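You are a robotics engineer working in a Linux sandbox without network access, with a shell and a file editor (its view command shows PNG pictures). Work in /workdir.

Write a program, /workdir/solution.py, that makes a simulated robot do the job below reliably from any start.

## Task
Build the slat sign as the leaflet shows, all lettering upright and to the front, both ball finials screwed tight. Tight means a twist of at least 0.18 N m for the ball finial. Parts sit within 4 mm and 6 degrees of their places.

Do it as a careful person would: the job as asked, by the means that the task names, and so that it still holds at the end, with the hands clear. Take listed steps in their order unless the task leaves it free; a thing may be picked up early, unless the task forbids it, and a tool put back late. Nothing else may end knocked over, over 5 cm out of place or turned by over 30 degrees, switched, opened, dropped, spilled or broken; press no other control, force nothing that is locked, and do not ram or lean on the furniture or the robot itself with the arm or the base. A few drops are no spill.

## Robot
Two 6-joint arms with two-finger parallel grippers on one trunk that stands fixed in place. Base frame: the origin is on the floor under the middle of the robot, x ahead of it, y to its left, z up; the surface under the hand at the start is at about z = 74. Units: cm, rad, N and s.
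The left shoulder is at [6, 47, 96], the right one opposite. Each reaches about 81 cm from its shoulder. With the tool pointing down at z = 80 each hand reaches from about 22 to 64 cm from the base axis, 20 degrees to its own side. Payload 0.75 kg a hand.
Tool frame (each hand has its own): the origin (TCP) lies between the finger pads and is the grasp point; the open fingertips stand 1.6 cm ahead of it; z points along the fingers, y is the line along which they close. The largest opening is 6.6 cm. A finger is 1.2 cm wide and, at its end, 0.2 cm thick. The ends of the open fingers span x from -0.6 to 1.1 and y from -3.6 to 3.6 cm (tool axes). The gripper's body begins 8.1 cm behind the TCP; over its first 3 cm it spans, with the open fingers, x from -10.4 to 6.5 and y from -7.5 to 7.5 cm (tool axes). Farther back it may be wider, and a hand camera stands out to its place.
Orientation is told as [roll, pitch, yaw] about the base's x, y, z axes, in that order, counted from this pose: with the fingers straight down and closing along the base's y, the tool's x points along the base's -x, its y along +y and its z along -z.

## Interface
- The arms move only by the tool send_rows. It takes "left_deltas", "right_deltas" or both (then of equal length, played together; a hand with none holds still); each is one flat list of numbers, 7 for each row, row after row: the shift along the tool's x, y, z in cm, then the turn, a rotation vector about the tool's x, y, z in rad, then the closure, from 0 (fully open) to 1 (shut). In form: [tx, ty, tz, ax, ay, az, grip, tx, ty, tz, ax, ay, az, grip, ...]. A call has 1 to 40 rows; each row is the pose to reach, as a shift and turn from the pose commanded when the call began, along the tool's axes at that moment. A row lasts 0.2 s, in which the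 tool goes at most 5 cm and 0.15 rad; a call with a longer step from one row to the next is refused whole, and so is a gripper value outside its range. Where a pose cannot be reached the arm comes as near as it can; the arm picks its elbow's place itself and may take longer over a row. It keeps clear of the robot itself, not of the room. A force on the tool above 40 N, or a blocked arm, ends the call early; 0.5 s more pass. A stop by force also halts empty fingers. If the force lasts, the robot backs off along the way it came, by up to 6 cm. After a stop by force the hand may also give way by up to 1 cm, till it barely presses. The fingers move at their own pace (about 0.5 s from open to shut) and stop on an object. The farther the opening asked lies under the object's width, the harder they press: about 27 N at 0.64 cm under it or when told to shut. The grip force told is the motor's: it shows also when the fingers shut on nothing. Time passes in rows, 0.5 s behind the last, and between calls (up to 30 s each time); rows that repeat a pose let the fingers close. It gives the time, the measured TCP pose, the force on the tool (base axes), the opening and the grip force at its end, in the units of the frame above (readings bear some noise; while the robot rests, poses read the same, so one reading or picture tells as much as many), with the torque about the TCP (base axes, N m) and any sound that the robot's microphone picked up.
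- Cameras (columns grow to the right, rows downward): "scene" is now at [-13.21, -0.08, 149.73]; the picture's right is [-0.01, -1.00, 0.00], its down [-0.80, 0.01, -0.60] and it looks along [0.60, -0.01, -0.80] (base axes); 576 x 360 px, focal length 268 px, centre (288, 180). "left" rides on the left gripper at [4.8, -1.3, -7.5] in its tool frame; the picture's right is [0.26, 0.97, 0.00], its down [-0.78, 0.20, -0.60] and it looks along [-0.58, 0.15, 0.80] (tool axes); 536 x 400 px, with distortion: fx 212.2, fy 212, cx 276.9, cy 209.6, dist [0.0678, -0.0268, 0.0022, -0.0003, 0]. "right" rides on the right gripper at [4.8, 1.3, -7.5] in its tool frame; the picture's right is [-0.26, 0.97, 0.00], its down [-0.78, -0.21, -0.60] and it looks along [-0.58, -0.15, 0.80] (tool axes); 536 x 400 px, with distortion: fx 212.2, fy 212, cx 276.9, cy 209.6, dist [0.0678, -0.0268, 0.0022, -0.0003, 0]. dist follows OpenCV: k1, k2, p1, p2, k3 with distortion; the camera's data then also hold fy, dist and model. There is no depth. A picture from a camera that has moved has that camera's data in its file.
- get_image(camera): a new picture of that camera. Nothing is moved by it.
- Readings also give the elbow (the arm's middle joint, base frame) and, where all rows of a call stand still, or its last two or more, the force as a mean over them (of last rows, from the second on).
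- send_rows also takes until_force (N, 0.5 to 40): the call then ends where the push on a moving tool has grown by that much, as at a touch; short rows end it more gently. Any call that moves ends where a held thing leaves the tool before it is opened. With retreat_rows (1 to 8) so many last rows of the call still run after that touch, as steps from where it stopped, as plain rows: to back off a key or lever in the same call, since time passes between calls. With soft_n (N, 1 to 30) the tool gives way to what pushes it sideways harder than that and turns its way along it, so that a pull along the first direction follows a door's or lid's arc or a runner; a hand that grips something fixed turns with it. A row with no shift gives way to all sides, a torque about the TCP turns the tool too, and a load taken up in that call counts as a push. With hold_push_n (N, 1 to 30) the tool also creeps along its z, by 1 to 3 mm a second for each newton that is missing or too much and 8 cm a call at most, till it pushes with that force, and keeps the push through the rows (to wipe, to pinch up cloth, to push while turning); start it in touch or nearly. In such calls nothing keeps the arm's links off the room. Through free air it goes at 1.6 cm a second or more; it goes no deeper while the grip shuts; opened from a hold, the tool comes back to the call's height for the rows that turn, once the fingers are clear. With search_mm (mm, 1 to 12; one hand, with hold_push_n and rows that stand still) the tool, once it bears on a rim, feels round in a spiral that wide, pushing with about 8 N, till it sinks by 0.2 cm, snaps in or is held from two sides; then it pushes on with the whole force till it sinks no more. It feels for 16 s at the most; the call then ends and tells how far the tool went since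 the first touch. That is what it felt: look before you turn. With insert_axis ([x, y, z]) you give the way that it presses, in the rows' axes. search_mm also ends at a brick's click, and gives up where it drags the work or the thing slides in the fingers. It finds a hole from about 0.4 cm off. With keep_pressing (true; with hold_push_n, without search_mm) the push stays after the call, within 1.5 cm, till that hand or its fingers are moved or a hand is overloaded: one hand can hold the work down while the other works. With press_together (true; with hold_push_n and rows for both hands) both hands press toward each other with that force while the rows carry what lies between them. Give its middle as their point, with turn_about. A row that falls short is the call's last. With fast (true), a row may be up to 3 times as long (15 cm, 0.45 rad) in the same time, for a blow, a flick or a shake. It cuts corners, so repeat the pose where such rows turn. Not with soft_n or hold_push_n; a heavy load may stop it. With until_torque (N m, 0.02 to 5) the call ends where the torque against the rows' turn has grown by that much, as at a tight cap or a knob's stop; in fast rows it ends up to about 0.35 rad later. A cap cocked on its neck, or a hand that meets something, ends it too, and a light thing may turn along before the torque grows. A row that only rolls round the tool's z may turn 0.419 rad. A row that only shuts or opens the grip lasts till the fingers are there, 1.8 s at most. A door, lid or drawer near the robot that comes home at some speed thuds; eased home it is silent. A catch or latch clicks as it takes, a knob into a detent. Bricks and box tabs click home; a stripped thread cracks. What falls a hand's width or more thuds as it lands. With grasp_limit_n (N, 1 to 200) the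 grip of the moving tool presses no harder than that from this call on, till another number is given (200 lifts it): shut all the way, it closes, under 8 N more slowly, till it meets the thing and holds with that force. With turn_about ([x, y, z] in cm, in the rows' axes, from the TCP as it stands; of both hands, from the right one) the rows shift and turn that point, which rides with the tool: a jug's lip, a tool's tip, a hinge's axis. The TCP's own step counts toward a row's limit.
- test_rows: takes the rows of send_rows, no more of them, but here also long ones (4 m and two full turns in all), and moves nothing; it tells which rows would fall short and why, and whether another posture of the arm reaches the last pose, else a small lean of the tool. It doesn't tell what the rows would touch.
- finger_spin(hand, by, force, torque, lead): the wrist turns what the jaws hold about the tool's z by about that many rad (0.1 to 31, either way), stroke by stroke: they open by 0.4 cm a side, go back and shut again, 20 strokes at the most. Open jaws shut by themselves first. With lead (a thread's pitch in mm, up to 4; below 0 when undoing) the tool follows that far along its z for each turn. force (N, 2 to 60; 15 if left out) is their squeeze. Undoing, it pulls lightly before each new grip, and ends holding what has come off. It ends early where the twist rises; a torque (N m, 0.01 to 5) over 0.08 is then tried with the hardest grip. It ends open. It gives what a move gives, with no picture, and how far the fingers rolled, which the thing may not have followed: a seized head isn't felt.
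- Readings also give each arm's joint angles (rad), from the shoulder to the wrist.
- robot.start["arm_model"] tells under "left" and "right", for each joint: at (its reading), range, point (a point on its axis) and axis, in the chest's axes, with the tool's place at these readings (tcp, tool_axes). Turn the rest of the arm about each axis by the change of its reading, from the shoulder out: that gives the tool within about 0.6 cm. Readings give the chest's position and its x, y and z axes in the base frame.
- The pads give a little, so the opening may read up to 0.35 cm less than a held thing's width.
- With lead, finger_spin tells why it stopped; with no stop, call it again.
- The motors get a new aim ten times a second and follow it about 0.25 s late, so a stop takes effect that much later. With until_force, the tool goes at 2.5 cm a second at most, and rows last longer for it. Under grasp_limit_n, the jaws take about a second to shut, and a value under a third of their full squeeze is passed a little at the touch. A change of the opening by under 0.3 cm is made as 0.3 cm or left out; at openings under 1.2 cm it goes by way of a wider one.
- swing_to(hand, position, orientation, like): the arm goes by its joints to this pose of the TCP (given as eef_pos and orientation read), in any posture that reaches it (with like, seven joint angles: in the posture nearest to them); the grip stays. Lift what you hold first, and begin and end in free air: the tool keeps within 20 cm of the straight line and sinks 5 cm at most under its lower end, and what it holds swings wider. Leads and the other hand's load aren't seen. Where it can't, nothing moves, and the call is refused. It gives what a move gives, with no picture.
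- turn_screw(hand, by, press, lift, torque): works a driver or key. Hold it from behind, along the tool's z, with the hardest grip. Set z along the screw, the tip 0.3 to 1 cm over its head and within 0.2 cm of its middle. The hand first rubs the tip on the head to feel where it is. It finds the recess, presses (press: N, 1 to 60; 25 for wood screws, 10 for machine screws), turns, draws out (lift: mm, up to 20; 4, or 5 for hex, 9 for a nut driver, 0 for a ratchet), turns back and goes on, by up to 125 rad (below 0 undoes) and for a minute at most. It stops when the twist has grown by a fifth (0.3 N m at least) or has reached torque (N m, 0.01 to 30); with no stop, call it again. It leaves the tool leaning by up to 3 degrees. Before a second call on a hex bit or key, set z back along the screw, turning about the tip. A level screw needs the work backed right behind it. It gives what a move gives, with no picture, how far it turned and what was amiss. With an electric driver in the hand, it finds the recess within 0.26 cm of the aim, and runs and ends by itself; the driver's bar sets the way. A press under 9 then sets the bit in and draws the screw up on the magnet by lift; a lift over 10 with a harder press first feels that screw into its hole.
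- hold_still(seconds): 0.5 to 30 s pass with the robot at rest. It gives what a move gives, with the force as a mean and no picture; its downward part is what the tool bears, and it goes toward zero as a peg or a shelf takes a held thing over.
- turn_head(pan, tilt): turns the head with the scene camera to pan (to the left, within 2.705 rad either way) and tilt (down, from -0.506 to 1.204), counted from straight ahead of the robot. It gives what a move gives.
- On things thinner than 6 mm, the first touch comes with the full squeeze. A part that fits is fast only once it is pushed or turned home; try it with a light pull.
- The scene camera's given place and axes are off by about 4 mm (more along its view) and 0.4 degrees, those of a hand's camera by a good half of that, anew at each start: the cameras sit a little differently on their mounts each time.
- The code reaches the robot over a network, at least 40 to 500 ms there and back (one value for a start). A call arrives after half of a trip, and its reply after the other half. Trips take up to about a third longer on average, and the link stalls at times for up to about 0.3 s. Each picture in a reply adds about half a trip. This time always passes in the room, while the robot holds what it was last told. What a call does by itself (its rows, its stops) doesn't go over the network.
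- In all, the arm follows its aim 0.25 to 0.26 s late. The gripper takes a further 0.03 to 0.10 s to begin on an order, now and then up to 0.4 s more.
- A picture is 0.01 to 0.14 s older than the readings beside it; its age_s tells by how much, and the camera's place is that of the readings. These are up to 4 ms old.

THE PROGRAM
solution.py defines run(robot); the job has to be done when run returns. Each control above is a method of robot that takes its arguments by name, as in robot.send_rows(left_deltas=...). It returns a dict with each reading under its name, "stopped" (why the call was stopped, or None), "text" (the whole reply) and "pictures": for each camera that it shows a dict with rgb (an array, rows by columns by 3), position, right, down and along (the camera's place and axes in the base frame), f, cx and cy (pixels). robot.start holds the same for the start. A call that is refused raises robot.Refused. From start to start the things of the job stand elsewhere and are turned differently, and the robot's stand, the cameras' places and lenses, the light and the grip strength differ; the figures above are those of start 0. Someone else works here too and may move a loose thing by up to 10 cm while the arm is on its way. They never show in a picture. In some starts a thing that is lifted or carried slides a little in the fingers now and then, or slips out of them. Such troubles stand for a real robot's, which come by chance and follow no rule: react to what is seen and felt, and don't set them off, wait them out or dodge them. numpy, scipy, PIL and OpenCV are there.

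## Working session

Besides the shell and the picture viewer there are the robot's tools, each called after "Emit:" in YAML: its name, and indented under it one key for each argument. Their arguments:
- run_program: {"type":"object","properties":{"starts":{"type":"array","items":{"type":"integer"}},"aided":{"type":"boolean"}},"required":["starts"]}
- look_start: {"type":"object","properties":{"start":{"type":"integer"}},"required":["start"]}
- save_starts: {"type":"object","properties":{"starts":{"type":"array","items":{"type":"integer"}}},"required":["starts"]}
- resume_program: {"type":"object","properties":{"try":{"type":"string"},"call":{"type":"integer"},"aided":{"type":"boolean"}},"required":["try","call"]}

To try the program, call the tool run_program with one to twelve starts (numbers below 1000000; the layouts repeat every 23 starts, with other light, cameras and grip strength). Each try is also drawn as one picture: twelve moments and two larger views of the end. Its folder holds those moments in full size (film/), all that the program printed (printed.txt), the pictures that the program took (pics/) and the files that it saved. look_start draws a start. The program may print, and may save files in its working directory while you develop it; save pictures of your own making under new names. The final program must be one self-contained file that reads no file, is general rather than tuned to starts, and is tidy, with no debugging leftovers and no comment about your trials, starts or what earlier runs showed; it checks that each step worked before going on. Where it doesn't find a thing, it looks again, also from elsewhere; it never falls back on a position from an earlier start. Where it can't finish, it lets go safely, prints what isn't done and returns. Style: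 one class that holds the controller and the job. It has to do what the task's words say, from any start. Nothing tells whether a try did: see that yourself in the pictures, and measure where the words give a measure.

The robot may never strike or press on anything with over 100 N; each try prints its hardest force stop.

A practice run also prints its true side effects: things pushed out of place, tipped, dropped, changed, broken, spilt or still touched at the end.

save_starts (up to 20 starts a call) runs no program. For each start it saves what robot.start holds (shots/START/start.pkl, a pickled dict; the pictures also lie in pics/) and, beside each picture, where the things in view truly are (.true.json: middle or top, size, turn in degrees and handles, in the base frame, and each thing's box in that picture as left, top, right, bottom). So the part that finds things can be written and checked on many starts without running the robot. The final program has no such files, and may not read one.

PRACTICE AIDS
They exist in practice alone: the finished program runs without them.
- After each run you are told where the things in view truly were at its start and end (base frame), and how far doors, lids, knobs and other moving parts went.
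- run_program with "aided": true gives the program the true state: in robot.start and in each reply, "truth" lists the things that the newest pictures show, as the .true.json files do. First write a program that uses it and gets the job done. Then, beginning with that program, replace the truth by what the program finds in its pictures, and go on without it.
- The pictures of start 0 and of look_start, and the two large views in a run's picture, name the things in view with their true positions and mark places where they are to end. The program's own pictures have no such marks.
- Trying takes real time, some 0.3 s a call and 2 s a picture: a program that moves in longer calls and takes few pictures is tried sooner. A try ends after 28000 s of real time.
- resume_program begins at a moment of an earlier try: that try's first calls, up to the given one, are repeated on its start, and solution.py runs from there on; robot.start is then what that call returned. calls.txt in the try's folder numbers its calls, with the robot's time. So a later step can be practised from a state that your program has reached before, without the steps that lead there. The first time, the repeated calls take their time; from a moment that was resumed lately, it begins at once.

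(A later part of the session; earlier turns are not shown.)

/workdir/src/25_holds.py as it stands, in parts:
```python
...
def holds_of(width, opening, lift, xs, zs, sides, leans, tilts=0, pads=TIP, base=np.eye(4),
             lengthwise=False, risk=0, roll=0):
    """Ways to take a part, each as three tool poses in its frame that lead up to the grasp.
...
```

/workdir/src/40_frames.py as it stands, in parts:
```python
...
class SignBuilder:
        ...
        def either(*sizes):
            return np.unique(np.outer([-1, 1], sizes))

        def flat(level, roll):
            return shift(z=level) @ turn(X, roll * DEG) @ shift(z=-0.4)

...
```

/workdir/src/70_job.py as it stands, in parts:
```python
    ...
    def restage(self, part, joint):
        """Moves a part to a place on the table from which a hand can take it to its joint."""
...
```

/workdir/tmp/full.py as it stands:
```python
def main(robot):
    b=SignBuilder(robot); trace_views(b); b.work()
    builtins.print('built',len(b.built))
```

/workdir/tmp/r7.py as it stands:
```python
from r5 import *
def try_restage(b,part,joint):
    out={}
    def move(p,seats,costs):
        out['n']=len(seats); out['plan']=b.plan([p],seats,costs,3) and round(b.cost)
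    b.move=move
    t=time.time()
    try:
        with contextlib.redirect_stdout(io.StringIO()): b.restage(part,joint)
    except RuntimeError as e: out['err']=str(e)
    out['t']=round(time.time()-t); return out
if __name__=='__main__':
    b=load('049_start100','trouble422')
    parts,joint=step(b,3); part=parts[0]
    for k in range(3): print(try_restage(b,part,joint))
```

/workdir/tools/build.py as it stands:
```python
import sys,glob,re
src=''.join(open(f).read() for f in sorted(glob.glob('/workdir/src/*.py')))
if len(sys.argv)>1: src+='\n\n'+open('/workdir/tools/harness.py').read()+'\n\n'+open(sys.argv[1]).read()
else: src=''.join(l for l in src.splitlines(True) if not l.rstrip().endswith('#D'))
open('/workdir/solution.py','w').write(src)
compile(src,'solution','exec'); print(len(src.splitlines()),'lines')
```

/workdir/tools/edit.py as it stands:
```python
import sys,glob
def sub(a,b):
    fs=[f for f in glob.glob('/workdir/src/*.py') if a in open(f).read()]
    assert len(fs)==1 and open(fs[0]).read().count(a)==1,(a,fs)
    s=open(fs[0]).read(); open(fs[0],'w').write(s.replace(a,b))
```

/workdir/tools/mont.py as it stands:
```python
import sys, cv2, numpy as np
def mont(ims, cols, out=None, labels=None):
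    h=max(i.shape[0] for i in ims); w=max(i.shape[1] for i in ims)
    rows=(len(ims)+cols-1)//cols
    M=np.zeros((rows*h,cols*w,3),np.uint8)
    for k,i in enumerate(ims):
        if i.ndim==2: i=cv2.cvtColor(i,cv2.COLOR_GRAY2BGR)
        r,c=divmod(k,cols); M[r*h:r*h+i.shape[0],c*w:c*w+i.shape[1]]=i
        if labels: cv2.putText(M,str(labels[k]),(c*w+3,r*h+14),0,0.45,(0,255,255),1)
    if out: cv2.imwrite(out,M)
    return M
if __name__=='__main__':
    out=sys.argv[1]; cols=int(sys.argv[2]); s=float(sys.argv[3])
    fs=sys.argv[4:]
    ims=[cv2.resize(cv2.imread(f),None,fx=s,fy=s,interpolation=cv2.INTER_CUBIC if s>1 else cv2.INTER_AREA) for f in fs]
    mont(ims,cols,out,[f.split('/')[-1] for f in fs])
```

View /workdir/runs/052_start100/film.png

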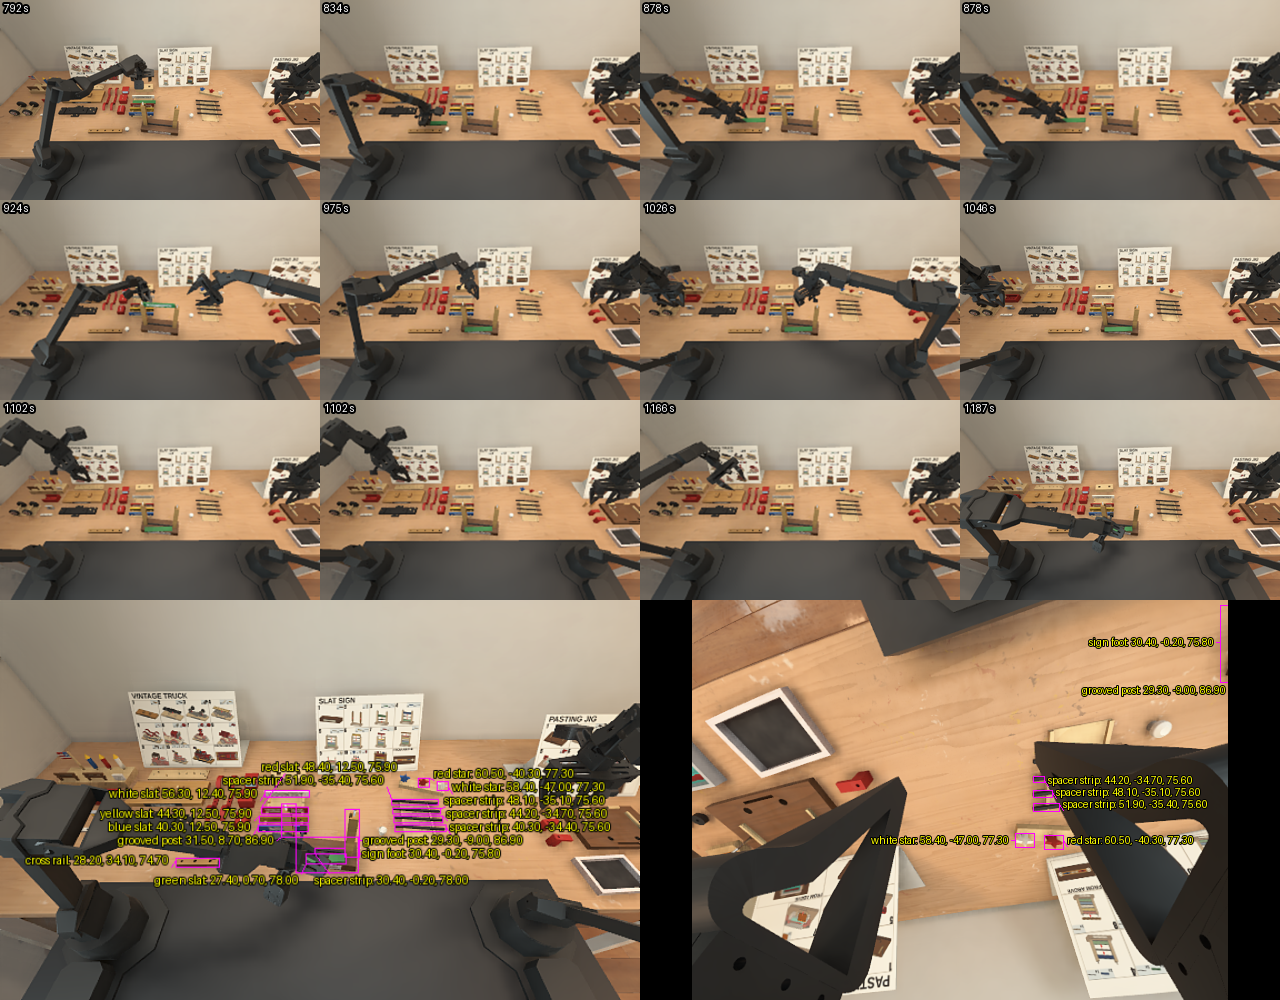

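```bash
cd /workdir; ls runs/052_start100/ | tr '\n' ' '; python tools/mont.py tmp/a.jpg 2 0.7 runs/052_start100/v043[68].jpg runs/052_start100/v0446.jpg runs/052_start100/v0451.jpg; grep -n "POST_X\|GROOVE\|SLAT_" src/00_head* src/20_shapes* | head -20
```

```text
calls.txt cp_trouble469.pkl cp_trouble493.pkl cp_trouble503.pkl cp_trouble513.pkl cp_trouble523.pkl cp_trouble533.pkl dbg.txt film film.png log.pkl pics printed.txt solution.py v0379.jpg v0382.jpg v0389.jpg v0392.jpg v0398.jpg v0402.jpg v0405.jpg v0418.jpg v0422.jpg v0426.jpg v0436.jpg v0438.jpg v0446.jpg v0451.jpg v0457.jpg v0461.jpg v0465.jpg v0469.jpg v0479.jpg v0484.jpg v0488.jpg v0493.jpg v0503.jpg v0513.jpg v0523.jpg v0533.jpg src/00_head.py:43:FOOT_HEIGHT, POST_X, POST_HEIGHT, TENON, STUD = 3.6, 8.9, 18.7, 2.5, 2.4
src/00_head.py:45:SLAT_HEIGHT, SPACER_HEIGHT, RAIL_HEIGHT, STAR_PITCH = 2.9, 0.8, 1.4, 4.8
src/20_shapes.py:108:    holes = [e for x in (-POST_X, POST_X) for e in hole_edges(x, FOOT_HEIGHT, 1.6)]
src/20_shapes.py:136:    holes += [e for x in (-POST_X, POST_X) for e in hole_edges(x, RAIL_HEIGHT, 0.8, 10)]
```

View /workdir/tmp/a.jpg

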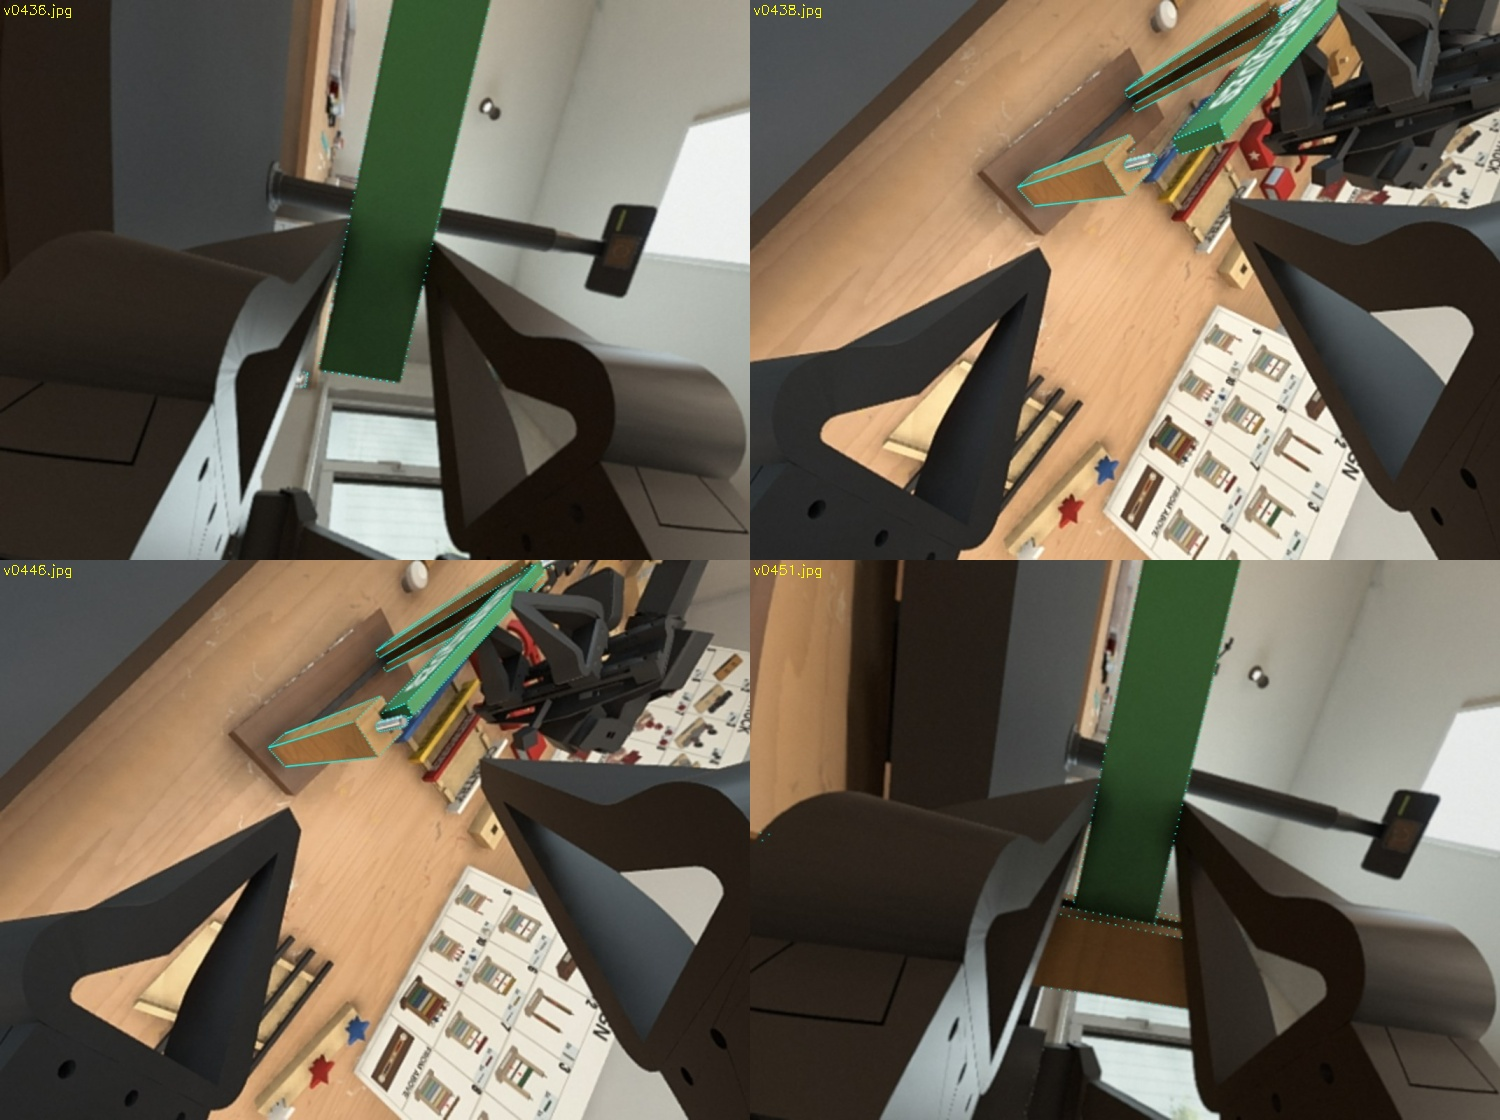

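```bash
cd /workdir; cat > tmp/ed.py <<'E'
import sys; sys.path.insert(0,'/workdir/tools')
from edit import sub
sub("""        slat += [holds_of(2.9, 3.7, 4, offsets, 0.25, 2, either(0, 15, 30, 40, 50),
                          base=flat(1.45, roll), lengthwise=True) for roll in (-90, 90)]
""","""        slat += [holds_of(2.9, 3.6, 4, xs, 0.25, 2, either(0, 15, 30, 40, 50), risk=risk,
                          base=flat(1.45, roll), lengthwise=True)
                 for roll in (-90, 90) for xs, risk in ((0, 0), (offsets, 40))]
""")
E
python tmp/ed.py; python tmp/r7.py; python tools/build.py tmp/full.py; cp -r src old/src_056
```

```text
{'n': 10, 'plan': 10, 't': 4}
{'n': 10, 'plan': 10, 't': 3}
{'n': 10, 'plan': 10, 't': 3}
2371 lines
```

Emit:
run_program:
  starts: [115,116,117,118,119,120,121,122,123,124,125,126]

```text
start 115: the program ran to its end; ended at 2645 s after 1354 calls; force stops 0; side effects: none; picture: runs/056_start115/film.png
truly, at the start (base frame, cm): sign foot middle [63.0, -7.2, 75.8], turned -77.0 degrees; grooved post middle [66.1, 19.7, 86.5], turned -79.0 degrees; grooved post middle [67.6, 11.8, 86.5], turned 101.0 degrees; spacer strip middle [37.9, -31.7, 75.6], turned -87.0 degrees; green slat middle [46.9, 15.3, 75.9], turned -80.0 degrees; spacer strip middle [41.8, -31.5, 75.6], turned -87.0 degrees; blue slat middle [35.1, 13.3, 75.9], turned -80.0 degrees; spacer strip middle [45.7, -31.2, 75.6], turned -87.0 degrees; white slat middle [50.8, 16.0, 75.9], turned -80.0 degrees; spacer strip middle [49.6, -31.0, 75.6], turned -87.0 degrees; yellow slat middle [39.0, 14.0, 75.9], turned -80.0 degrees; spacer strip middle [53.5, -30.8, 75.6], turned -87.0 degrees; red slat middle [42.9, 14.7, 75.9], turned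 -80.0 degrees; cross rail middle [50.2, -6.5, 74.7], turned -99.0 degrees; red star middle [64.0, -33.4, 77.3], turned -77.0 degrees; white star middle [65.6, -40.2, 77.3], turned -77.0 degrees
truly, at the end (base frame, cm): sign foot middle [28.4, 0.1, 75.8], turned -84.0 degrees; grooved post middle [27.5, 8.9, 86.9], turned -85.0 degrees; grooved post middle [29.4, -8.7, 86.9], turned 96.0 degrees; spacer strip middle [28.5, 0.1, 81.7], turned -84.0 degrees; green slat middle [28.4, 0.1, 79.8], turned -83.0 degrees; spacer strip middle [28.4, 0.2, 92.7], turned -84.0 degrees; blue slat middle [28.4, 0.1, 83.5], turned -84.0 degrees; spacer strip middle [28.4, 0.2, 85.3], turned 96.0 degrees; white slat middle [28.4, 0.1, 87.2], turned -84.0 degrees; spacer strip middle [28.5, 0.2, 78.0], turned -84.0 degrees; yellow slat middle [28.4, 0.2, 90.9], turned -84.0 degrees; spacer strip middle [28.4, 0.1, 89.0], turned -84.0 degrees; red slat middle [28.4, 0.2, 94.6], turned -84.0 degrees; cross rail middle [28.4, 0.2, 97.1], turned -83.0 degrees; red star middle [64.0, -33.4, 77.3], turned -77.0 degrees; white star middle [65.6, -40.2, 77.3], turned -77.0 degrees
built 14

start 116: the program ran to its end; ended at 220 s after 81 calls; force stops 0; side effects: none; picture: runs/056_start116/film.png
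truly, at the start (base frame, cm): sign foot middle [61.6, -6.3, 75.8], turned 67.0 degrees; grooved post middle [65.9, 20.2, 86.5], turned -71.0 degrees; grooved post middle [68.4, 12.6, 86.5], turned 109.0 degrees; spacer strip middle [43.0, -34.2, 75.6], turned -104.0 degrees; green slat middle [47.8, 17.4, 75.9], turned -80.0 degrees; spacer strip middle [46.8, -35.1, 75.6], turned -104.0 degrees; blue slat middle [36.0, 15.4, 75.9], turned -80.0 degrees; spacer strip middle [50.6, -36.1, 75.6], turned -104.0 degrees; white slat middle [51.8, 18.1, 75.9], turned -80.0 degrees; spacer strip middle [54.4, -37.0, 75.6], turned -104.0 degrees; yellow slat middle [39.9, 16.1, 75.9], turned -80.0 degrees; spacer strip middle [58.2, -38.0, 75.6], turned -104.0 degrees; red slat middle [43.9, 16.7, 75.9], turned -80.0 degrees; cross rail middle [24.6, -18.7, 74.7], turned 102.0 degrees; red star middle [65.3, -31.0, 77.3], turned -90.0 degrees; white star middle [65.4, -38.0, 77.3], turned -90.0 degrees
truly, at the end (base frame, cm): sign foot middle [61.6, -6.3, 75.8], turned 67.0 degrees; grooved post middle [65.9, 20.2, 86.5], turned -71.0 degrees; grooved post middle [68.4, 12.6, 86.5], turned 109.0 degrees; spacer strip middle [43.0, -34.2, 75.6], turned -104.0 degrees; green slat middle [47.8, 17.4, 75.9], turned -80.0 degrees; spacer strip middle [46.8, -35.1, 75.6], turned -104.0 degrees; blue slat middle [36.0, 15.4, 75.9], turned -80.0 degrees; spacer strip middle [50.6, -36.1, 75.6], turned -104.0 degrees; white slat middle [51.8, 18.1, 75.9], turned -80.0 degrees; spacer strip middle [54.4, -37.0, 75.6], turned -104.0 degrees; yellow slat middle [39.9, 16.1, 75.9], turned -80.0 degrees; spacer strip middle [58.2, -38.0, 75.6], turned -104.0 degrees; red slat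 middle [43.9, 16.7, 75.9], turned -80.0 degrees; cross rail middle [24.6, -18.7, 74.7], turned 102.0 degrees; red star middle [65.3, -31.0, 77.3], turned -90.0 degrees; white star middle [65.4, -38.0, 77.3], turned -90.0 degrees
built 0

start 117: the program ran to its end; ended at 3345 s after 1928 calls; force stops 0; side effects: none; picture: runs/056_start117/film.png
truly, at the start (base frame, cm): sign foot middle [58.1, -3.7, 75.8], turned -160.0 degrees; grooved post middle [65.8, 17.5, 86.5], turned -70.0 degrees; grooved post middle [68.5, 10.0, 86.5], turned 110.0 degrees; spacer strip middle [35.4, -27.2, 75.6], turned -86.0 degrees; green slat middle [52.4, 16.7, 75.9], turned -99.0 degrees; spacer strip middle [39.3, -27.0, 75.6], turned -86.0 degrees; blue slat middle [40.5, 18.6, 75.9], turned -99.0 degrees; spacer strip middle [43.2, -26.7, 75.6], turned -86.0 degrees; white slat middle [56.3, 16.1, 75.9], turned -99.0 degrees; spacer strip middle [47.1, -26.5, 75.6], turned -86.0 degrees; yellow slat middle [44.5, 18.0, 75.9], turned -99.0 degrees; spacer strip middle [51.0, -26.2, 75.6], turned -86.0 degrees; red slat middle [48.4, 17.4, 75.9], turned -99.0 degrees; cross rail middle [29.0, -7.5, 74.7], turned -96.0 degrees; red star middle [65.1, -30.0, 77.3], turned -105.0 degrees; white star middle [63.2, -36.7, 77.3], turned -105.0 degrees
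truly, at the end (base frame, cm): sign foot middle [30.8, -0.5, 75.8], turned -94.0 degrees; grooved post middle [31.4, 8.4, 86.9], turned -94.0 degrees; grooved post middle [30.2, -9.4, 86.9], turned 85.0 degrees; spacer strip middle [30.8, -0.6, 78.0], turned -94.0 degrees; green slat middle [30.8, -0.5, 79.8], turned -93.0 degrees; spacer strip middle [30.8, -0.5, 85.3], turned -94.0 degrees; blue slat middle [30.8, -0.5, 83.5], turned -93.0 degrees; spacer strip middle [30.8, -0.5, 92.7], turned -94.0 degrees; white slat middle [30.8, -0.5, 87.2], turned -94.0 degrees; spacer strip middle [30.8, -0.5, 89.0], turned -94.0 degrees; yellow slat middle [30.8, -0.5, 90.9], turned -94.0 degrees; spacer strip middle [30.8, -0.6, 81.7], turned -94.0 degrees; red slat middle [30.8, -0.4, 94.6], turned -94.0 degrees; cross rail middle [30.8, -0.5, 97.1], turned -93.0 degrees; red star middle [31.0, 4.3, 99.2], turned -93.0 degrees; white star middle [30.8, -0.5, 99.2], turned -92.0 degrees
built 18

start 118: the program ran to its end; ended at 3213 s after 1600 calls; force stops 0; side effects: none; picture: runs/056_start118/film.png
truly, at the start (base frame, cm): sign foot middle [53.4, 5.0, 75.8], turned -93.0 degrees; grooved post middle [67.9, 31.2, 86.5], turned -111.0 degrees; grooved post middle [65.0, 23.7, 86.5], turned 69.0 degrees; spacer strip middle [29.9, -21.5, 75.6], turned -79.0 degrees; green slat middle [45.8, 28.7, 75.9], turned -86.0 degrees; spacer strip middle [33.7, -20.7, 75.6], turned -79.0 degrees; blue slat middle [33.8, 27.9, 75.9], turned -86.0 degrees; spacer strip middle [37.6, -20.0, 75.6], turned -79.0 degrees; white slat middle [49.7, 29.0, 75.9], turned -86.0 degrees; spacer strip middle [41.4, -19.2, 75.6], turned -79.0 degrees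; yellow slat middle [37.8, 28.2, 75.9], turned -86.0 degrees; spacer strip middle [45.2, -18.5, 75.6], turned -79.0 degrees; red slat middle [41.8, 28.5, 75.9], turned -86.0 degrees; cross rail middle [31.9, 5.4, 74.7], turned -90.0 degrees; red star middle [56.0, -26.7, 77.3], turned -56.0 degrees; blue star middle [52.1, -21.0, 77.3], turned -56.0 degrees
truly, at the end (base frame, cm): sign foot middle [33.6, 2.2, 75.8], turned -93.0 degrees; grooved post middle [34.2, 11.1, 86.9], turned -94.0 degrees; grooved post middle [33.2, -6.7, 86.9], turned 86.0 degrees; spacer strip middle [33.7, 2.2, 92.7], turned 87.0 degrees; green slat middle [33.7, 2.2, 79.8], turned -93.0 degrees; spacer strip middle [33.7, 2.1, 85.4], turned 87.0 degrees; blue slat middle [33.7, 2.3, 83.5], turned -93.0 degrees; spacer strip middle [33.7, 2.2, 81.7], turned -93.0 degrees; white slat middle [33.7, 2.3, 87.2], turned -94.0 degrees; spacer strip middle [33.7, 2.3, 78.0], turned -93.0 degrees; yellow slat middle [33.7, 2.2, 90.9], turned -94.0 degrees; spacer strip middle [33.7, 2.3, 89.0], turned -94.0 degrees; red slat middle [33.7, 2.2, 94.6], turned -93.0 degrees; cross rail middle [33.7, 2.1, 97.1], turned -94.0 degrees; red star middle [34.0, 6.9, 99.2], turned -94.0 degrees; white star middle [33.7, 2.1, 99.2], turned -94.0 degrees
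built 18

start 119: the program ran to its end; ended at 2848 s after 1569 calls; force stops 0; side effects: none; picture: runs/056_start119/film.png
truly, at the start (base frame, cm): sign foot middle [57.6, -9.2, 75.8], turned 1.0 degrees; grooved post middle [65.1, 12.8, 86.5], turned -90.0 degrees; grooved post middle [65.1, 4.8, 86.5], turned 90.0 degrees; spacer strip middle [34.7, -23.5, 75.6], turned -106.0 degrees; green slat middle [52.6, 12.9, 75.9], turned -97.0 degrees; spacer strip middle [38.4, -24.6, 75.6], turned -106.0 degrees; blue slat middle [40.7, 14.3, 75.9], turned -97.0 degrees; spacer strip middle [42.1, -25.7, 75.6], turned -106.0 degrees; white slat middle [56.6, 12.4, 75.9], turned -97.0 degrees; spacer strip middle [45.9, -26.8, 75.6], turned -106.0 degrees; yellow slat middle [44.7, 13.8, 75.9], turned -97.0 degrees; spacer strip middle [49.6, -27.9, 75.6], turned -106.0 degrees; red slat middle [48.6, 13.3, 75.9], turned -97.0 degrees; cross rail middle [32.0, 18.5, 74.7], turned -77.0 degrees; red star middle [58.3, -25.4, 77.3], turned -106.0 degrees; white star middle [56.4, -32.1, 77.3], turned -106.0 degrees
truly, at the end (base frame, cm): sign foot middle [30.0, -0.9, 75.8], turned -86.0 degrees; grooved post middle [29.3, 8.0, 86.9], turned -86.0 degrees; grooved post middle [30.6, -9.8, 86.9], turned 94.0 degrees; spacer strip middle [30.0, -0.9, 92.7], turned -86.0 degrees; green slat middle [30.0, -0.9, 79.8], turned -86.0 degrees; spacer strip middle [30.0, -0.9, 85.4], turned 94.0 degrees; blue slat middle [30.0, -0.9, 83.5], turned -86.0 degrees; spacer strip middle [30.0, -0.9, 89.0], turned -86.0 degrees; white slat middle [30.0, -0.9, 87.2], turned -86.0 degrees; spacer strip middle [30.0, -1.0, 78.0], turned -86.0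 degrees; yellow slat middle [30.0, -0.9, 90.9], turned -86.0 degrees; spacer strip middle [29.9, -1.0, 81.7], turned 94.0 degrees; red slat middle [30.0, -0.9, 94.6], turned -86.0 degrees; cross rail middle [30.0, -0.9, 97.1], turned -85.0 degrees; red star middle [29.5, 3.9, 99.2], turned -86.0 degrees; white star middle [29.9, -0.9, 99.2], turned -85.0 degrees
built 18

start 120: the program ran to its end; ended at 2924 s after 1654 calls; force stops 0; side effects: none; picture: runs/056_start120/film.png
truly, at the start (base frame, cm): sign foot middle [57.4, 3.1, 75.8], turned -116.0 degrees; grooved post middle [76.0, 30.0, 86.5], turned -111.0 degrees; grooved post middle [73.2, 22.5, 86.5], turned 69.0 degrees; spacer strip middle [42.2, -17.0, 75.6], turned -118.0 degrees; green slat middle [48.2, 26.7, 75.9], turned -80.0 degrees; spacer strip middle [45.7, -18.8, 75.6], turned -118.0 degrees; blue slat middle [36.4, 24.6, 75.9], turned -80.0 degrees; spacer strip middle [49.1, -20.6, 75.6], turned -118.0 degrees; white slat middle [52.2, 27.4, 75.9], turned -80.0 degrees; spacer strip middle [52.6, -22.5, 75.6], turned -118.0 degrees; yellow slat middle [40.3, 25.3, 75.9], turned -80.0 degrees; spacer strip middle [56.1, -24.3, 75.6], turned -118.0 degrees; red slat middle [44.3, 26.0, 75.9], turned -80.0 degrees; cross rail middle [30.7, -4.0, 74.7], turned 89.0 degrees; red star middle [64.1, -21.7, 77.3], turned -89.0 degrees; white star middle [64.2, -28.7, 77.3], turned -89.0 degrees
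truly, at the end (base frame, cm): sign foot middle [31.8, -1.0, 75.8], turned -95.0 degrees; grooved post middle [32.7, 7.9, 86.9], turned -96.0 degrees; grooved post middle [31.0, -9.9, 86.9], turned 84.0 degrees; spacer strip middle [31.8, -1.1, 85.4], turned -95.0 degrees; green slat middle [31.9, -1.0, 79.8], turned -95.0 degrees; spacer strip middle [31.8, -0.9, 92.7], turned -95.0 degrees; blue slat middle [31.9, -1.0, 83.5], turned -95.0 degrees; spacer strip middle [31.9, -1.0, 89.0], turned -95.0 degrees; white slat middle [31.9, -1.0, 87.2], turned -95.0 degrees; spacer strip middle [31.9, -1.0, 81.7], turned -95.0 degrees; yellow slat middle [31.8, -1.0, 90.9], turned -95.0 degrees; spacer strip middle [31.9, -1.0, 78.0], turned -95.0 degrees; red slat middle [31.8, -0.9, 94.6], turned -95.0 degrees; cross rail middle [31.8, -1.1, 97.1], turned 85.0 degrees; red star middle [32.3, 3.7, 99.2], turned -96.0 degrees; white star middle [31.8, -1.1, 99.2], turned -95.0 degrees
built 18

start 121: the program ran to its end; ended at 3684 s after 1947 calls; force stops 1, the hardest at 40 N; side effects: none; picture: runs/056_start121/film.png
truly, at the start (base frame, cm): sign foot middle [63.4, -12.2, 75.8], turned 85.0 degrees; grooved post middle [66.0, 15.9, 86.5], turned -74.0 degrees; grooved post middle [68.1, 8.2, 86.5], turned 106.0 degrees; spacer strip middle [40.7, -38.9, 75.6], turned -97.0 degrees; green slat middle [48.1, 12.2, 75.9], turned -91.0 degrees; spacer strip middle [44.6, -39.3, 75.6], turned -97.0 degrees; blue slat middle [36.1, 12.3, 75.9], turned -91.0 degrees; spacer strip middle [48.5, -39.8, 75.6], turned -97.0 degrees; white slat middle [52.1, 12.1, 75.9], turned -91.0 degrees; spacer strip middle [52.4, -40.2, 75.6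], turned -97.0 degrees; yellow slat middle [40.1, 12.3, 75.9], turned -91.0 degrees; spacer strip middle [56.2, -40.7, 75.6], turned -97.0 degrees; red slat middle [44.1, 12.2, 75.9], turned -91.0 degrees; cross rail middle [43.7, -22.5, 74.7], turned -14.0 degrees; red star middle [64.1, -38.8, 77.3], turned -91.0 degrees; white star middle [64.0, -45.8, 77.3], turned -91.0 degrees
truly, at the end (base frame, cm): sign foot middle [27.5, -0.6, 75.8], turned -84.0 degrees; grooved post middle [26.7, 8.3, 86.9], turned -85.0 degrees; grooved post middle [28.5, -9.4, 86.9], turned 94.0 degrees; spacer strip middle [27.6, -0.5, 92.7], turned -84.0 degrees; green slat middle [27.6, -0.5, 79.8], turned -84.0 degrees; spacer strip middle [27.6, -0.5, 89.0], turned -84.0 degrees; blue slat middle [27.6, -0.5, 83.5], turned -84.0 degrees; spacer strip middle [27.6, -0.5, 81.7], turned -84.0 degrees; white slat middle [27.6, -0.5, 87.2], turned -84.0 degrees; spacer strip middle [27.6, -0.5, 85.3], turned -84.0 degrees; yellow slat middle [27.6, -0.5, 90.9], turned -84.0 degrees; spacer strip middle [27.6, -0.5, 78.0], turned 96.0 degrees; red slat middle [27.6, -0.5, 94.6], turned -84.0 degrees; cross rail middle [27.6, -0.5, 97.1], turned -84.0 degrees; red star middle [27.1, 4.3, 99.2], turned -84.0 degrees; white star middle [27.6, -0.5, 99.2], turned -84.0 degrees
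built 18

start 122: the program ran to its end; ended at 2970 s after 1627 calls; force stops 0; side effects: none; picture: runs/056_start122/film.png
truly, at the start (base frame, cm): sign foot middle [56.8, -12.2, 75.8], turned -38.0 degrees; grooved post middle [66.4, 18.7, 86.5], turned -58.0 degrees; grooved post middle [70.7, 11.9, 86.5], turned 122.0 degrees; spacer strip middle [40.4, -38.0, 75.6], turned -79.0 degrees; green slat middle [53.3, 9.0, 75.9], turned -93.0 degrees; spacer strip middle [44.2, -37.2, 75.6], turned -79.0 degrees; blue slat middle [41.3, 9.8, 75.9], turned -93.0 degrees; spacer strip middle [48.1, -36.5, 75.6], turned -79.0 degrees; white slat middle [57.3, 8.8, 75.9], turned -93.0 degrees; spacer strip middle [51.9, -35.8, 75.6], turned -79.0 degrees; yellow slat middle [45.3, 9.5, 75.9], turned -93.0 degrees; spacer strip middle [55.7, -35.1, 75.6], turned -79.0 degrees; red slat middle [49.3, 9.3, 75.9], turned -93.0 degrees; cross rail middle [28.2, -12.8, 74.7], turned -54.0 degrees; red star middle [63.3, -35.8, 77.3], turned -91.0 degrees; white star middle [63.2, -42.8, 77.3], turned -91.0 degrees
truly, at the end (base frame, cm): sign foot middle [29.4, -1.2, 75.8], turned -86.0 degrees; grooved post middle [28.9, 7.7, 86.9], turned -87.0 degrees; grooved post middle [30.0, -10.1, 86.9], turned 93.0 degrees; spacer strip middle [29.5, -1.1, 92.7], turned -86.0 degrees; green slat middle [29.5, -1.2, 79.8], turned -86.0 degrees; spacer strip middle [29.4, -1.1, 89.0], turned -86.0 degrees; blue slat middle [29.5, -1.2, 83.5], turned -86.0 degrees; spacer strip middle [29.4, -1.2, 81.7], turned -86.0 degrees; white slat middle [29.5, -1.1, 87.2], turned -86.0 degrees; spacer strip middle [29.5, -1.1, 85.3], turned -86.0 degrees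; yellow slat middle [29.5, -1.1, 90.9], turned -86.0 degrees; spacer strip middle [29.4, -1.3, 78.0], turned -86.0 degrees; red slat middle [29.5, -1.1, 94.6], turned -86.0 degrees; cross rail middle [29.6, -1.2, 97.1], turned -86.0 degrees; red star middle [29.3, 3.6, 99.2], turned -87.0 degrees; white star middle [29.6, -1.2, 99.2], turned -86.0 degrees
built 18

start 123: the program ran to its end; ended at 218 s after 81 calls; force stops 0; side effects: none; picture: runs/056_start123/film.png
truly, at the start (base frame, cm): sign foot middle [59.5, -10.4, 75.8], turned -104.0 degrees; grooved post middle [66.6, 16.1, 86.5], turned -87.0 degrees; grooved post middle [67.0, 8.1, 86.5], turned 93.0 degrees; spacer strip middle [36.4, -34.0, 75.6], turned -95.0 degrees; green slat middle [52.5, 12.4, 75.9], turned -90.0 degrees; spacer strip middle [40.3, -34.4, 75.6], turned -95.0 degrees; blue slat middle [40.5, 12.5, 75.9], turned -90.0 degrees; spacer strip middle [44.2, -34.7, 75.6], turned -95.0 degrees; white slat middle [56.5, 12.4, 75.9], turned -90.0 degrees; spacer strip middle [48.1, -35.1, 75.6], turned -95.0 degrees; yellow slat middle [44.5, 12.5, 75.9], turned -90.0 degrees; spacer strip middle [51.9, -35.4, 75.6], turned -95.0 degrees; red slat middle [48.5, 12.4, 75.9], turned -90.0 degrees; cross rail middle [23.4, 9.7, 74.7], turned -89.0 degrees; red star middle [60.5, -40.3, 77.3], turned -108.0 degrees; white star middle [58.4, -47.0, 77.3], turned -108.0 degrees
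truly, at the end (base frame, cm): sign foot middle [59.5, -10.4, 75.8], turned -104.0 degrees; grooved post middle [66.6, 16.1, 86.5], turned -87.0 degrees; grooved post middle [67.0, 8.1, 86.5], turned 93.0 degrees; spacer strip middle [36.4, -34.0, 75.6], turned -95.0 degrees; green slat middle [52.5, 12.4, 75.9], turned -90.0 degrees; spacer strip middle [40.3, -34.4, 75.6], turned -95.0 degrees; blue slat middle [40.5, 12.5, 75.9], turned -90.0 degrees; spacer strip middle [44.2, -34.7, 75.6], turned -95.0 degrees; white slat middle [56.5, 12.4, 75.9], turned -90.0 degrees; spacer strip middle [48.1, -35.1, 75.6], turned -95.0 degrees; yellow slat middle [44.5, 12.5, 75.9], turned -90.0 degrees; spacer strip middle [51.9, -35.4, 75.6], turned -95.0 degrees; red slat middle [48.5, 12.4, 75.9], turned -90.0 degrees; cross rail middle [23.4, 9.7, 74.7], turned -89.0 degrees; red star middle [60.5, -40.3, 77.3], turned -108.0 degrees; white star middle [58.4, -47.0, 77.3], turned -108.0 degrees
built 0

start 124: the program ran to its end; ended at 3207 s after 1619 calls; force stops 0; side effects: none; picture: runs/056_start124/film.png
truly, at the start (base frame, cm): sign foot middle [58.4, -6.9, 75.8], turned -83.0 degrees; grooved post middle [75.7, 20.9, 86.5], turned -114.0 degrees; grooved post middle [72.4, 13.6, 86.5], turned 66.0 degrees; spacer strip middle [35.6, -32.1, 75.6], turned -85.0 degrees; green slat middle [57.8, 16.1, 75.9], turned -104.0 degrees; spacer strip middle [39.5, -31.8, 75.6], turned -85.0 degrees; blue slat middle [46.2, 19.0, 75.9], turned -104.0 degrees; spacer strip middle [43.4, -31.5, 75.6], turned -85.0 degrees; white slat middle [61.7, 15.1, 75.9], turned -104.0 degrees; spacer strip middle [47.3, -31.2, 75.6], turned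 -85.0 degrees; yellow slat middle [50.1, 18.0, 75.9], turned -104.0 degrees; spacer strip middle [51.2, -30.8, 75.6], turned -85.0 degrees; red slat middle [54.0, 17.1, 75.9], turned -104.0 degrees; cross rail middle [47.5, -5.3, 74.7], turned -88.0 degrees; red star middle [60.5, -33.4, 77.3], turned -103.0 degrees; white star middle [59.0, -40.2, 77.3], turned -103.0 degrees
truly, at the end (base frame, cm): sign foot middle [32.4, 0.0, 75.8], turned -91.0 degrees; grooved post middle [32.6, 8.8, 86.9], turned -92.0 degrees; grooved post middle [32.2, -8.9, 86.9], turned 87.0 degrees; spacer strip middle [32.4, 0.0, 92.7], turned -91.0 degrees; green slat middle [32.4, -0.1, 79.8], turned -91.0 degrees; spacer strip middle [32.4, 0.0, 89.0], turned -91.0 degrees; blue slat middle [32.4, 0.0, 83.5], turned -91.0 degrees; spacer strip middle [32.4, -0.1, 81.7], turned -91.0 degrees; white slat middle [32.4, 0.0, 87.2], turned -91.0 degrees; spacer strip middle [32.4, -0.1, 85.4], turned -91.0 degrees; yellow slat middle [32.4, 0.0, 90.9], turned -91.0 degrees; spacer strip middle [32.4, 0.0, 78.0], turned -91.0 degrees; red slat middle [32.4, 0.0, 94.6], turned -91.0 degrees; cross rail middle [32.4, 0.0, 97.1], turned -91.0 degrees; red star middle [32.4, 4.8, 99.2], turned -91.0 degrees; white star middle [32.3, 0.0, 99.2], turned -92.0 degrees
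built 18

start 125: the program ran to its end; ended at 3777 s after 1726 calls; force stops 0; side effects: none; picture: runs/056_start125/film.png
truly, at the start (base frame, cm): sign foot middle [56.6, -5.0, 75.8], turned -94.0 degrees; grooved post middle [68.4, 22.1, 86.5], turned -78.0 degrees; grooved post middle [70.1, 14.3, 86.5], turned 102.0 degrees; spacer strip middle [43.0, -36.5, 75.6], turned -71.0 degrees; green slat middle [51.8, 17.0, 75.9], turned -85.0 degrees; spacer strip middle [46.7, -35.2, 75.6], turned -71.0 degrees; blue slat middle [39.8, 15.9, 75.9], turned -85.0 degrees; spacer strip middle [50.4, -33.9, 75.6], turned -71.0 degrees; white slat middle [55.8, 17.3, 75.9], turned -85.0 degrees; spacer strip middle [54.1, -32.7, 75.6], turned -71.0 degrees; yellow slat middle [43.8, 16.3, 75.9], turned -85.0 degrees; spacer strip middle [57.8, -31.4, 75.6], turned -71.0 degrees; red slat middle [47.8, 16.6, 75.9], turned -85.0 degrees; cross rail middle [29.8, -9.6, 74.7], turned -81.0 degrees; red star middle [64.5, -31.1, 77.3], turned -90.0 degrees; white star middle [64.6, -38.1, 77.3], turned -90.0 degrees
truly, at the end (base frame, cm): sign foot middle [31.6, 0.7, 75.8], turned -89.0 degrees; grooved post middle [31.5, 9.7, 86.9], turned -89.0 degrees; grooved post middle [31.8, -8.2, 86.9], turned 90.0 degrees; spacer strip middle [31.6, 0.8, 92.7], turned -89.0 degrees; green slat middle [31.6, 0.8, 79.8], turned -89.0 degrees; spacer strip middle [31.6, 0.8, 89.0], turned -89.0 degrees; blue slat middle [31.6, 0.8, 83.5], turned -89.0 degrees; spacer strip middle [31.6, 0.7, 85.3], turned -89.0 degrees; white slat middle [31.6, 0.8, 87.2], turned -89.0 degrees; spacer strip middle [31.6, 0.7, 81.7], turned 91.0 degrees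; yellow slat middle [31.6, 0.8, 90.9], turned -89.0 degrees; spacer strip middle [31.6, 0.8, 78.0], turned -89.0 degrees; red slat middle [31.6, 0.8, 94.6], turned -89.0 degrees; cross rail middle [31.6, 0.8, 97.1], turned -88.0 degrees; red star middle [31.5, 5.6, 99.2], turned -89.0 degrees; white star middle [31.6, 0.7, 99.2], turned -89.0 degrees
built 18

start 126: the program ran to its end; ended at 3274 s after 1914 calls; force stops 0; side effects: none; picture: runs/056_start126/film.png
truly, at the start (base frame, cm): sign foot middle [59.4, -12.1, 75.8], turned -85.0 degrees; grooved post middle [65.8, 18.7, 86.5], turned -67.0 degrees; grooved post middle [68.9, 11.3, 86.5], turned 113.0 degrees; spacer strip middle [40.8, -36.0, 75.6], turned -86.0 degrees; green slat middle [50.5, 12.3, 75.9], turned -77.0 degrees; spacer strip middle [44.7, -35.8, 75.6], turned -86.0 degrees; blue slat middle [38.8, 9.7, 75.9], turned -77.0 degrees; spacer strip middle [48.5, -35.5, 75.6], turned -86.0 degrees; white slat middle [54.4, 13.1, 75.9], turned -77.0 degrees; spacer strip middle [52.4, -35.3, 75.6], turned -86.0 degrees; yellow slat middle [42.7, 10.5, 75.9], turned -77.0 degrees; spacer strip middle [56.3, -35.0, 75.6], turned -86.0 degrees; red slat middle [46.6, 11.4, 75.9], turned -77.0 degrees; cross rail middle [26.6, 8.1, 74.7], turned 108.0 degrees; red star middle [63.6, -36.3, 77.3], turned -84.0 degrees; white star middle [64.4, -43.2, 77.3], turned -84.0 degrees
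truly, at the end (base frame, cm): sign foot middle [28.5, -0.7, 75.8], turned -88.0 degrees; grooved post middle [28.2, 8.2, 86.9], turned -89.0 degrees; grooved post middle [28.9, -9.6, 86.9], turned 91.0 degrees; spacer strip middle [28.5, -0.6, 92.7], turned -88.0 degrees; green slat middle [28.5, -0.7, 79.8], turned -88.0 degrees; spacer strip middle [28.5, -0.7, 89.0], turned -88.0 degrees; blue slat middle [28.6, -0.7, 83.5], turned -88.0 degrees; spacer strip middle [28.6, -0.7, 78.0], turned -88.0 degrees; white slat middle [28.5, -0.7, 87.2], turned -88.0 degrees; spacer strip middle [28.5, -0.7, 85.3], turned -88.0 degrees; yellow slat middle [28.5, -0.6, 90.9], turned -88.0 degrees; spacer strip middle [28.5, -0.7, 81.7], turned -88.0 degrees; red slat middle [28.5, -0.6, 94.6], turned -88.0 degrees; cross rail middle [28.4, -0.6, 97.1], turned 92.0 degrees; red star middle [28.3, 4.1, 99.2], turned -88.0 degrees; white star middle [28.4, -0.7, 99.2], turned -88.0 degrees
built 18
```

```bash
cd /workdir; for s in 116 123; do echo == $s; cut -c1-200 runs/056_start$s/dbg.txt | grep -v "^  File\|^    " | tail -n 40; done; grep -n "TROUBLE" runs/056_start*/dbg.txt | cut -c1-160
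```

```text
== 116
== checkpoint survey call 25 cpu 13
# 25 TROUBLE no hand can take the cross rail
== checkpoint trouble25 call 25 cpu 13
# 33 sought foot [61.76 -6.7  74.    0.    0.    1.17] None
# 33 TROUBLE no hand can take the cross rail
== checkpoint trouble33 call 33 cpu 14
# 43 sought foot [61.73 -6.71 74.    0.    0.    1.17] None
# 43 TROUBLE no hand can take the cross rail
== checkpoint trouble43 call 43 cpu 14
# 53 sought foot [61.72 -6.72 74.    0.    0.    1.17] None
# 53 TROUBLE no hand can take the cross rail
== checkpoint trouble53 call 53 cpu 15
# 63 sought foot [61.7  -6.73 74.    0.    0.    1.17] None
# 63 TROUBLE no hand can take the cross rail
== checkpoint trouble63 call 63 cpu 15
# 73 sought foot [61.71 -6.74 74.    0.    0.    1.17] None
# 73 TROUBLE no hand can take the cross rail
== checkpoint trouble73 call 73 cpu 15
Traceback (most recent call last):
RuntimeError: no hand can take the cross rail

== checkpoint fail call 73 cpu 15
The sign is not finished: no hand can take the cross rail. Still to be done: cross rail, post, post, blue slat, yellow slat, red slat, green slat, white slat, spacer, spacer, spacer, spacer, spacer, f
calls 81 cpu 15
== 123
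   suspect ['hand', 'hand', 'foot', 'cross rail', 'finial', 'finial', 'post rack', 'slat rack', 'spacer rack', 'star rack'] [196   0  18   0 107 106 107  90  62   0   0   0   0   0  35  12   0   0   0
== checkpoint survey call 25 cpu 14
# 25 TROUBLE no hand can take the cross rail
== checkpoint trouble25 call 25 cpu 14
# 33 sought foot [ 59.2  -11.21  74.    -0.     0.    -1.82] None
# 33 TROUBLE no hand can take the cross rail
== checkpoint trouble33 call 33 cpu 14
# 43 sought foot [ 59.2  -11.19  74.    -0.     0.    -1.82] None
# 43 TROUBLE no hand can take the cross rail
== checkpoint trouble43 call 43 cpu 15
# 53 sought foot [ 59.2  -11.19  74.    -0.     0.    -1.82] None
# 53 TROUBLE no hand can take the cross rail
== checkpoint trouble53 call 53 cpu 15
# 63 sought foot [ 59.2  -11.19  74.     0.     0.    -1.82] None
# 63 TROUBLE no hand can take the cross rail
== checkpoint trouble63 call 63 cpu 16
# 73 sought foot [ 59.2  -11.19  74.     0.     0.    -1.82] None
# 73 TROUBLE no hand can take the cross rail
== checkpoint trouble73 call 73 cpu 16
Traceback (most recent call last):
RuntimeError: no hand can take the cross rail

== checkpoint fail call 73 cpu 16
The sign is not finished: no hand can take the cross rail. Still to be done: cross rail, post, post, blue slat, yellow slat, red slat, green slat, white slat, spacer, spacer, spacer, spacer, spacer, f
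calls 81 cpu 16
runs/056_start115/dbg.txt:379:# 900 TROUBLE the finial is not where it was
runs/056_start115/dbg.txt:399:# 942 TROUBLE a move is out of reach
runs/056_start115/dbg.txt:404:# 963 TROUBLE a part lay askew in the hand
runs/056_start115/dbg.txt:416:# 995 TROUBLE a move is out of reach
runs/056_start115/dbg.txt:421:# 1016 TROUBLE a part lay askew in the hand
runs/056_start115/dbg.txt:488:# 1302 TROUBLE no hand can take the finial
runs/056_start115/dbg.txt:501:# 1311 TROUBLE no hand can take the finial
runs/056_start115/dbg.txt:515:# 1320 TROUBLE no hand can take the finial
runs/056_start115/dbg.txt:528:# 1329 TROUBLE no hand can take the finial
runs/056_start115/dbg.txt:541:# 1338 TROUBLE no hand can take the finial
runs/056_start115/dbg.txt:554:# 1347 TROUBLE no hand can take the finial
runs/056_start116/dbg.txt:2:# 25 TROUBLE no hand can take the cross rail
runs/056_start116/dbg.txt:5:# 33 TROUBLE no hand can take the cross rail
runs/056_start116/dbg.txt:8:# 43 TROUBLE no hand can take the cross rail
runs/056_start116/dbg.txt:11:# 53 TROUBLE no hand can take the cross rail
runs/056_start116/dbg.txt:14:# 63 TROUBLE no hand can take the cross rail
runs/056_start116/dbg.txt:17:# 73 TROUBLE no hand can take the cross rail
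runs/056_start121/dbg.txt:396:# 971 TROUBLE a move is out of reach
runs/056_start121/dbg.txt:400:# 993 TROUBLE a part lay askew in the hand
runs/056_start123/dbg.txt:3:# 25 TROUBLE no hand can take the cross rail
runs/056_start123/dbg.txt:6:# 33 TROUBLE no hand can take the cross rail
runs/056_start123/dbg.txt:9:# 43 TROUBLE no hand can take the cross rail
runs/056_start123/dbg.txt:12:# 53 TROUBLE no hand can take the cross rail
runs/056_start123/dbg.txt:15:# 63 TROUBLE no hand can take the cross rail
runs/056_start123/dbg.txt:18:# 73 TROUBLE no hand can take the cross rail
runs/056_start125/dbg.txt:5:# 32 TROUBLE the cross rail is not where it was
```

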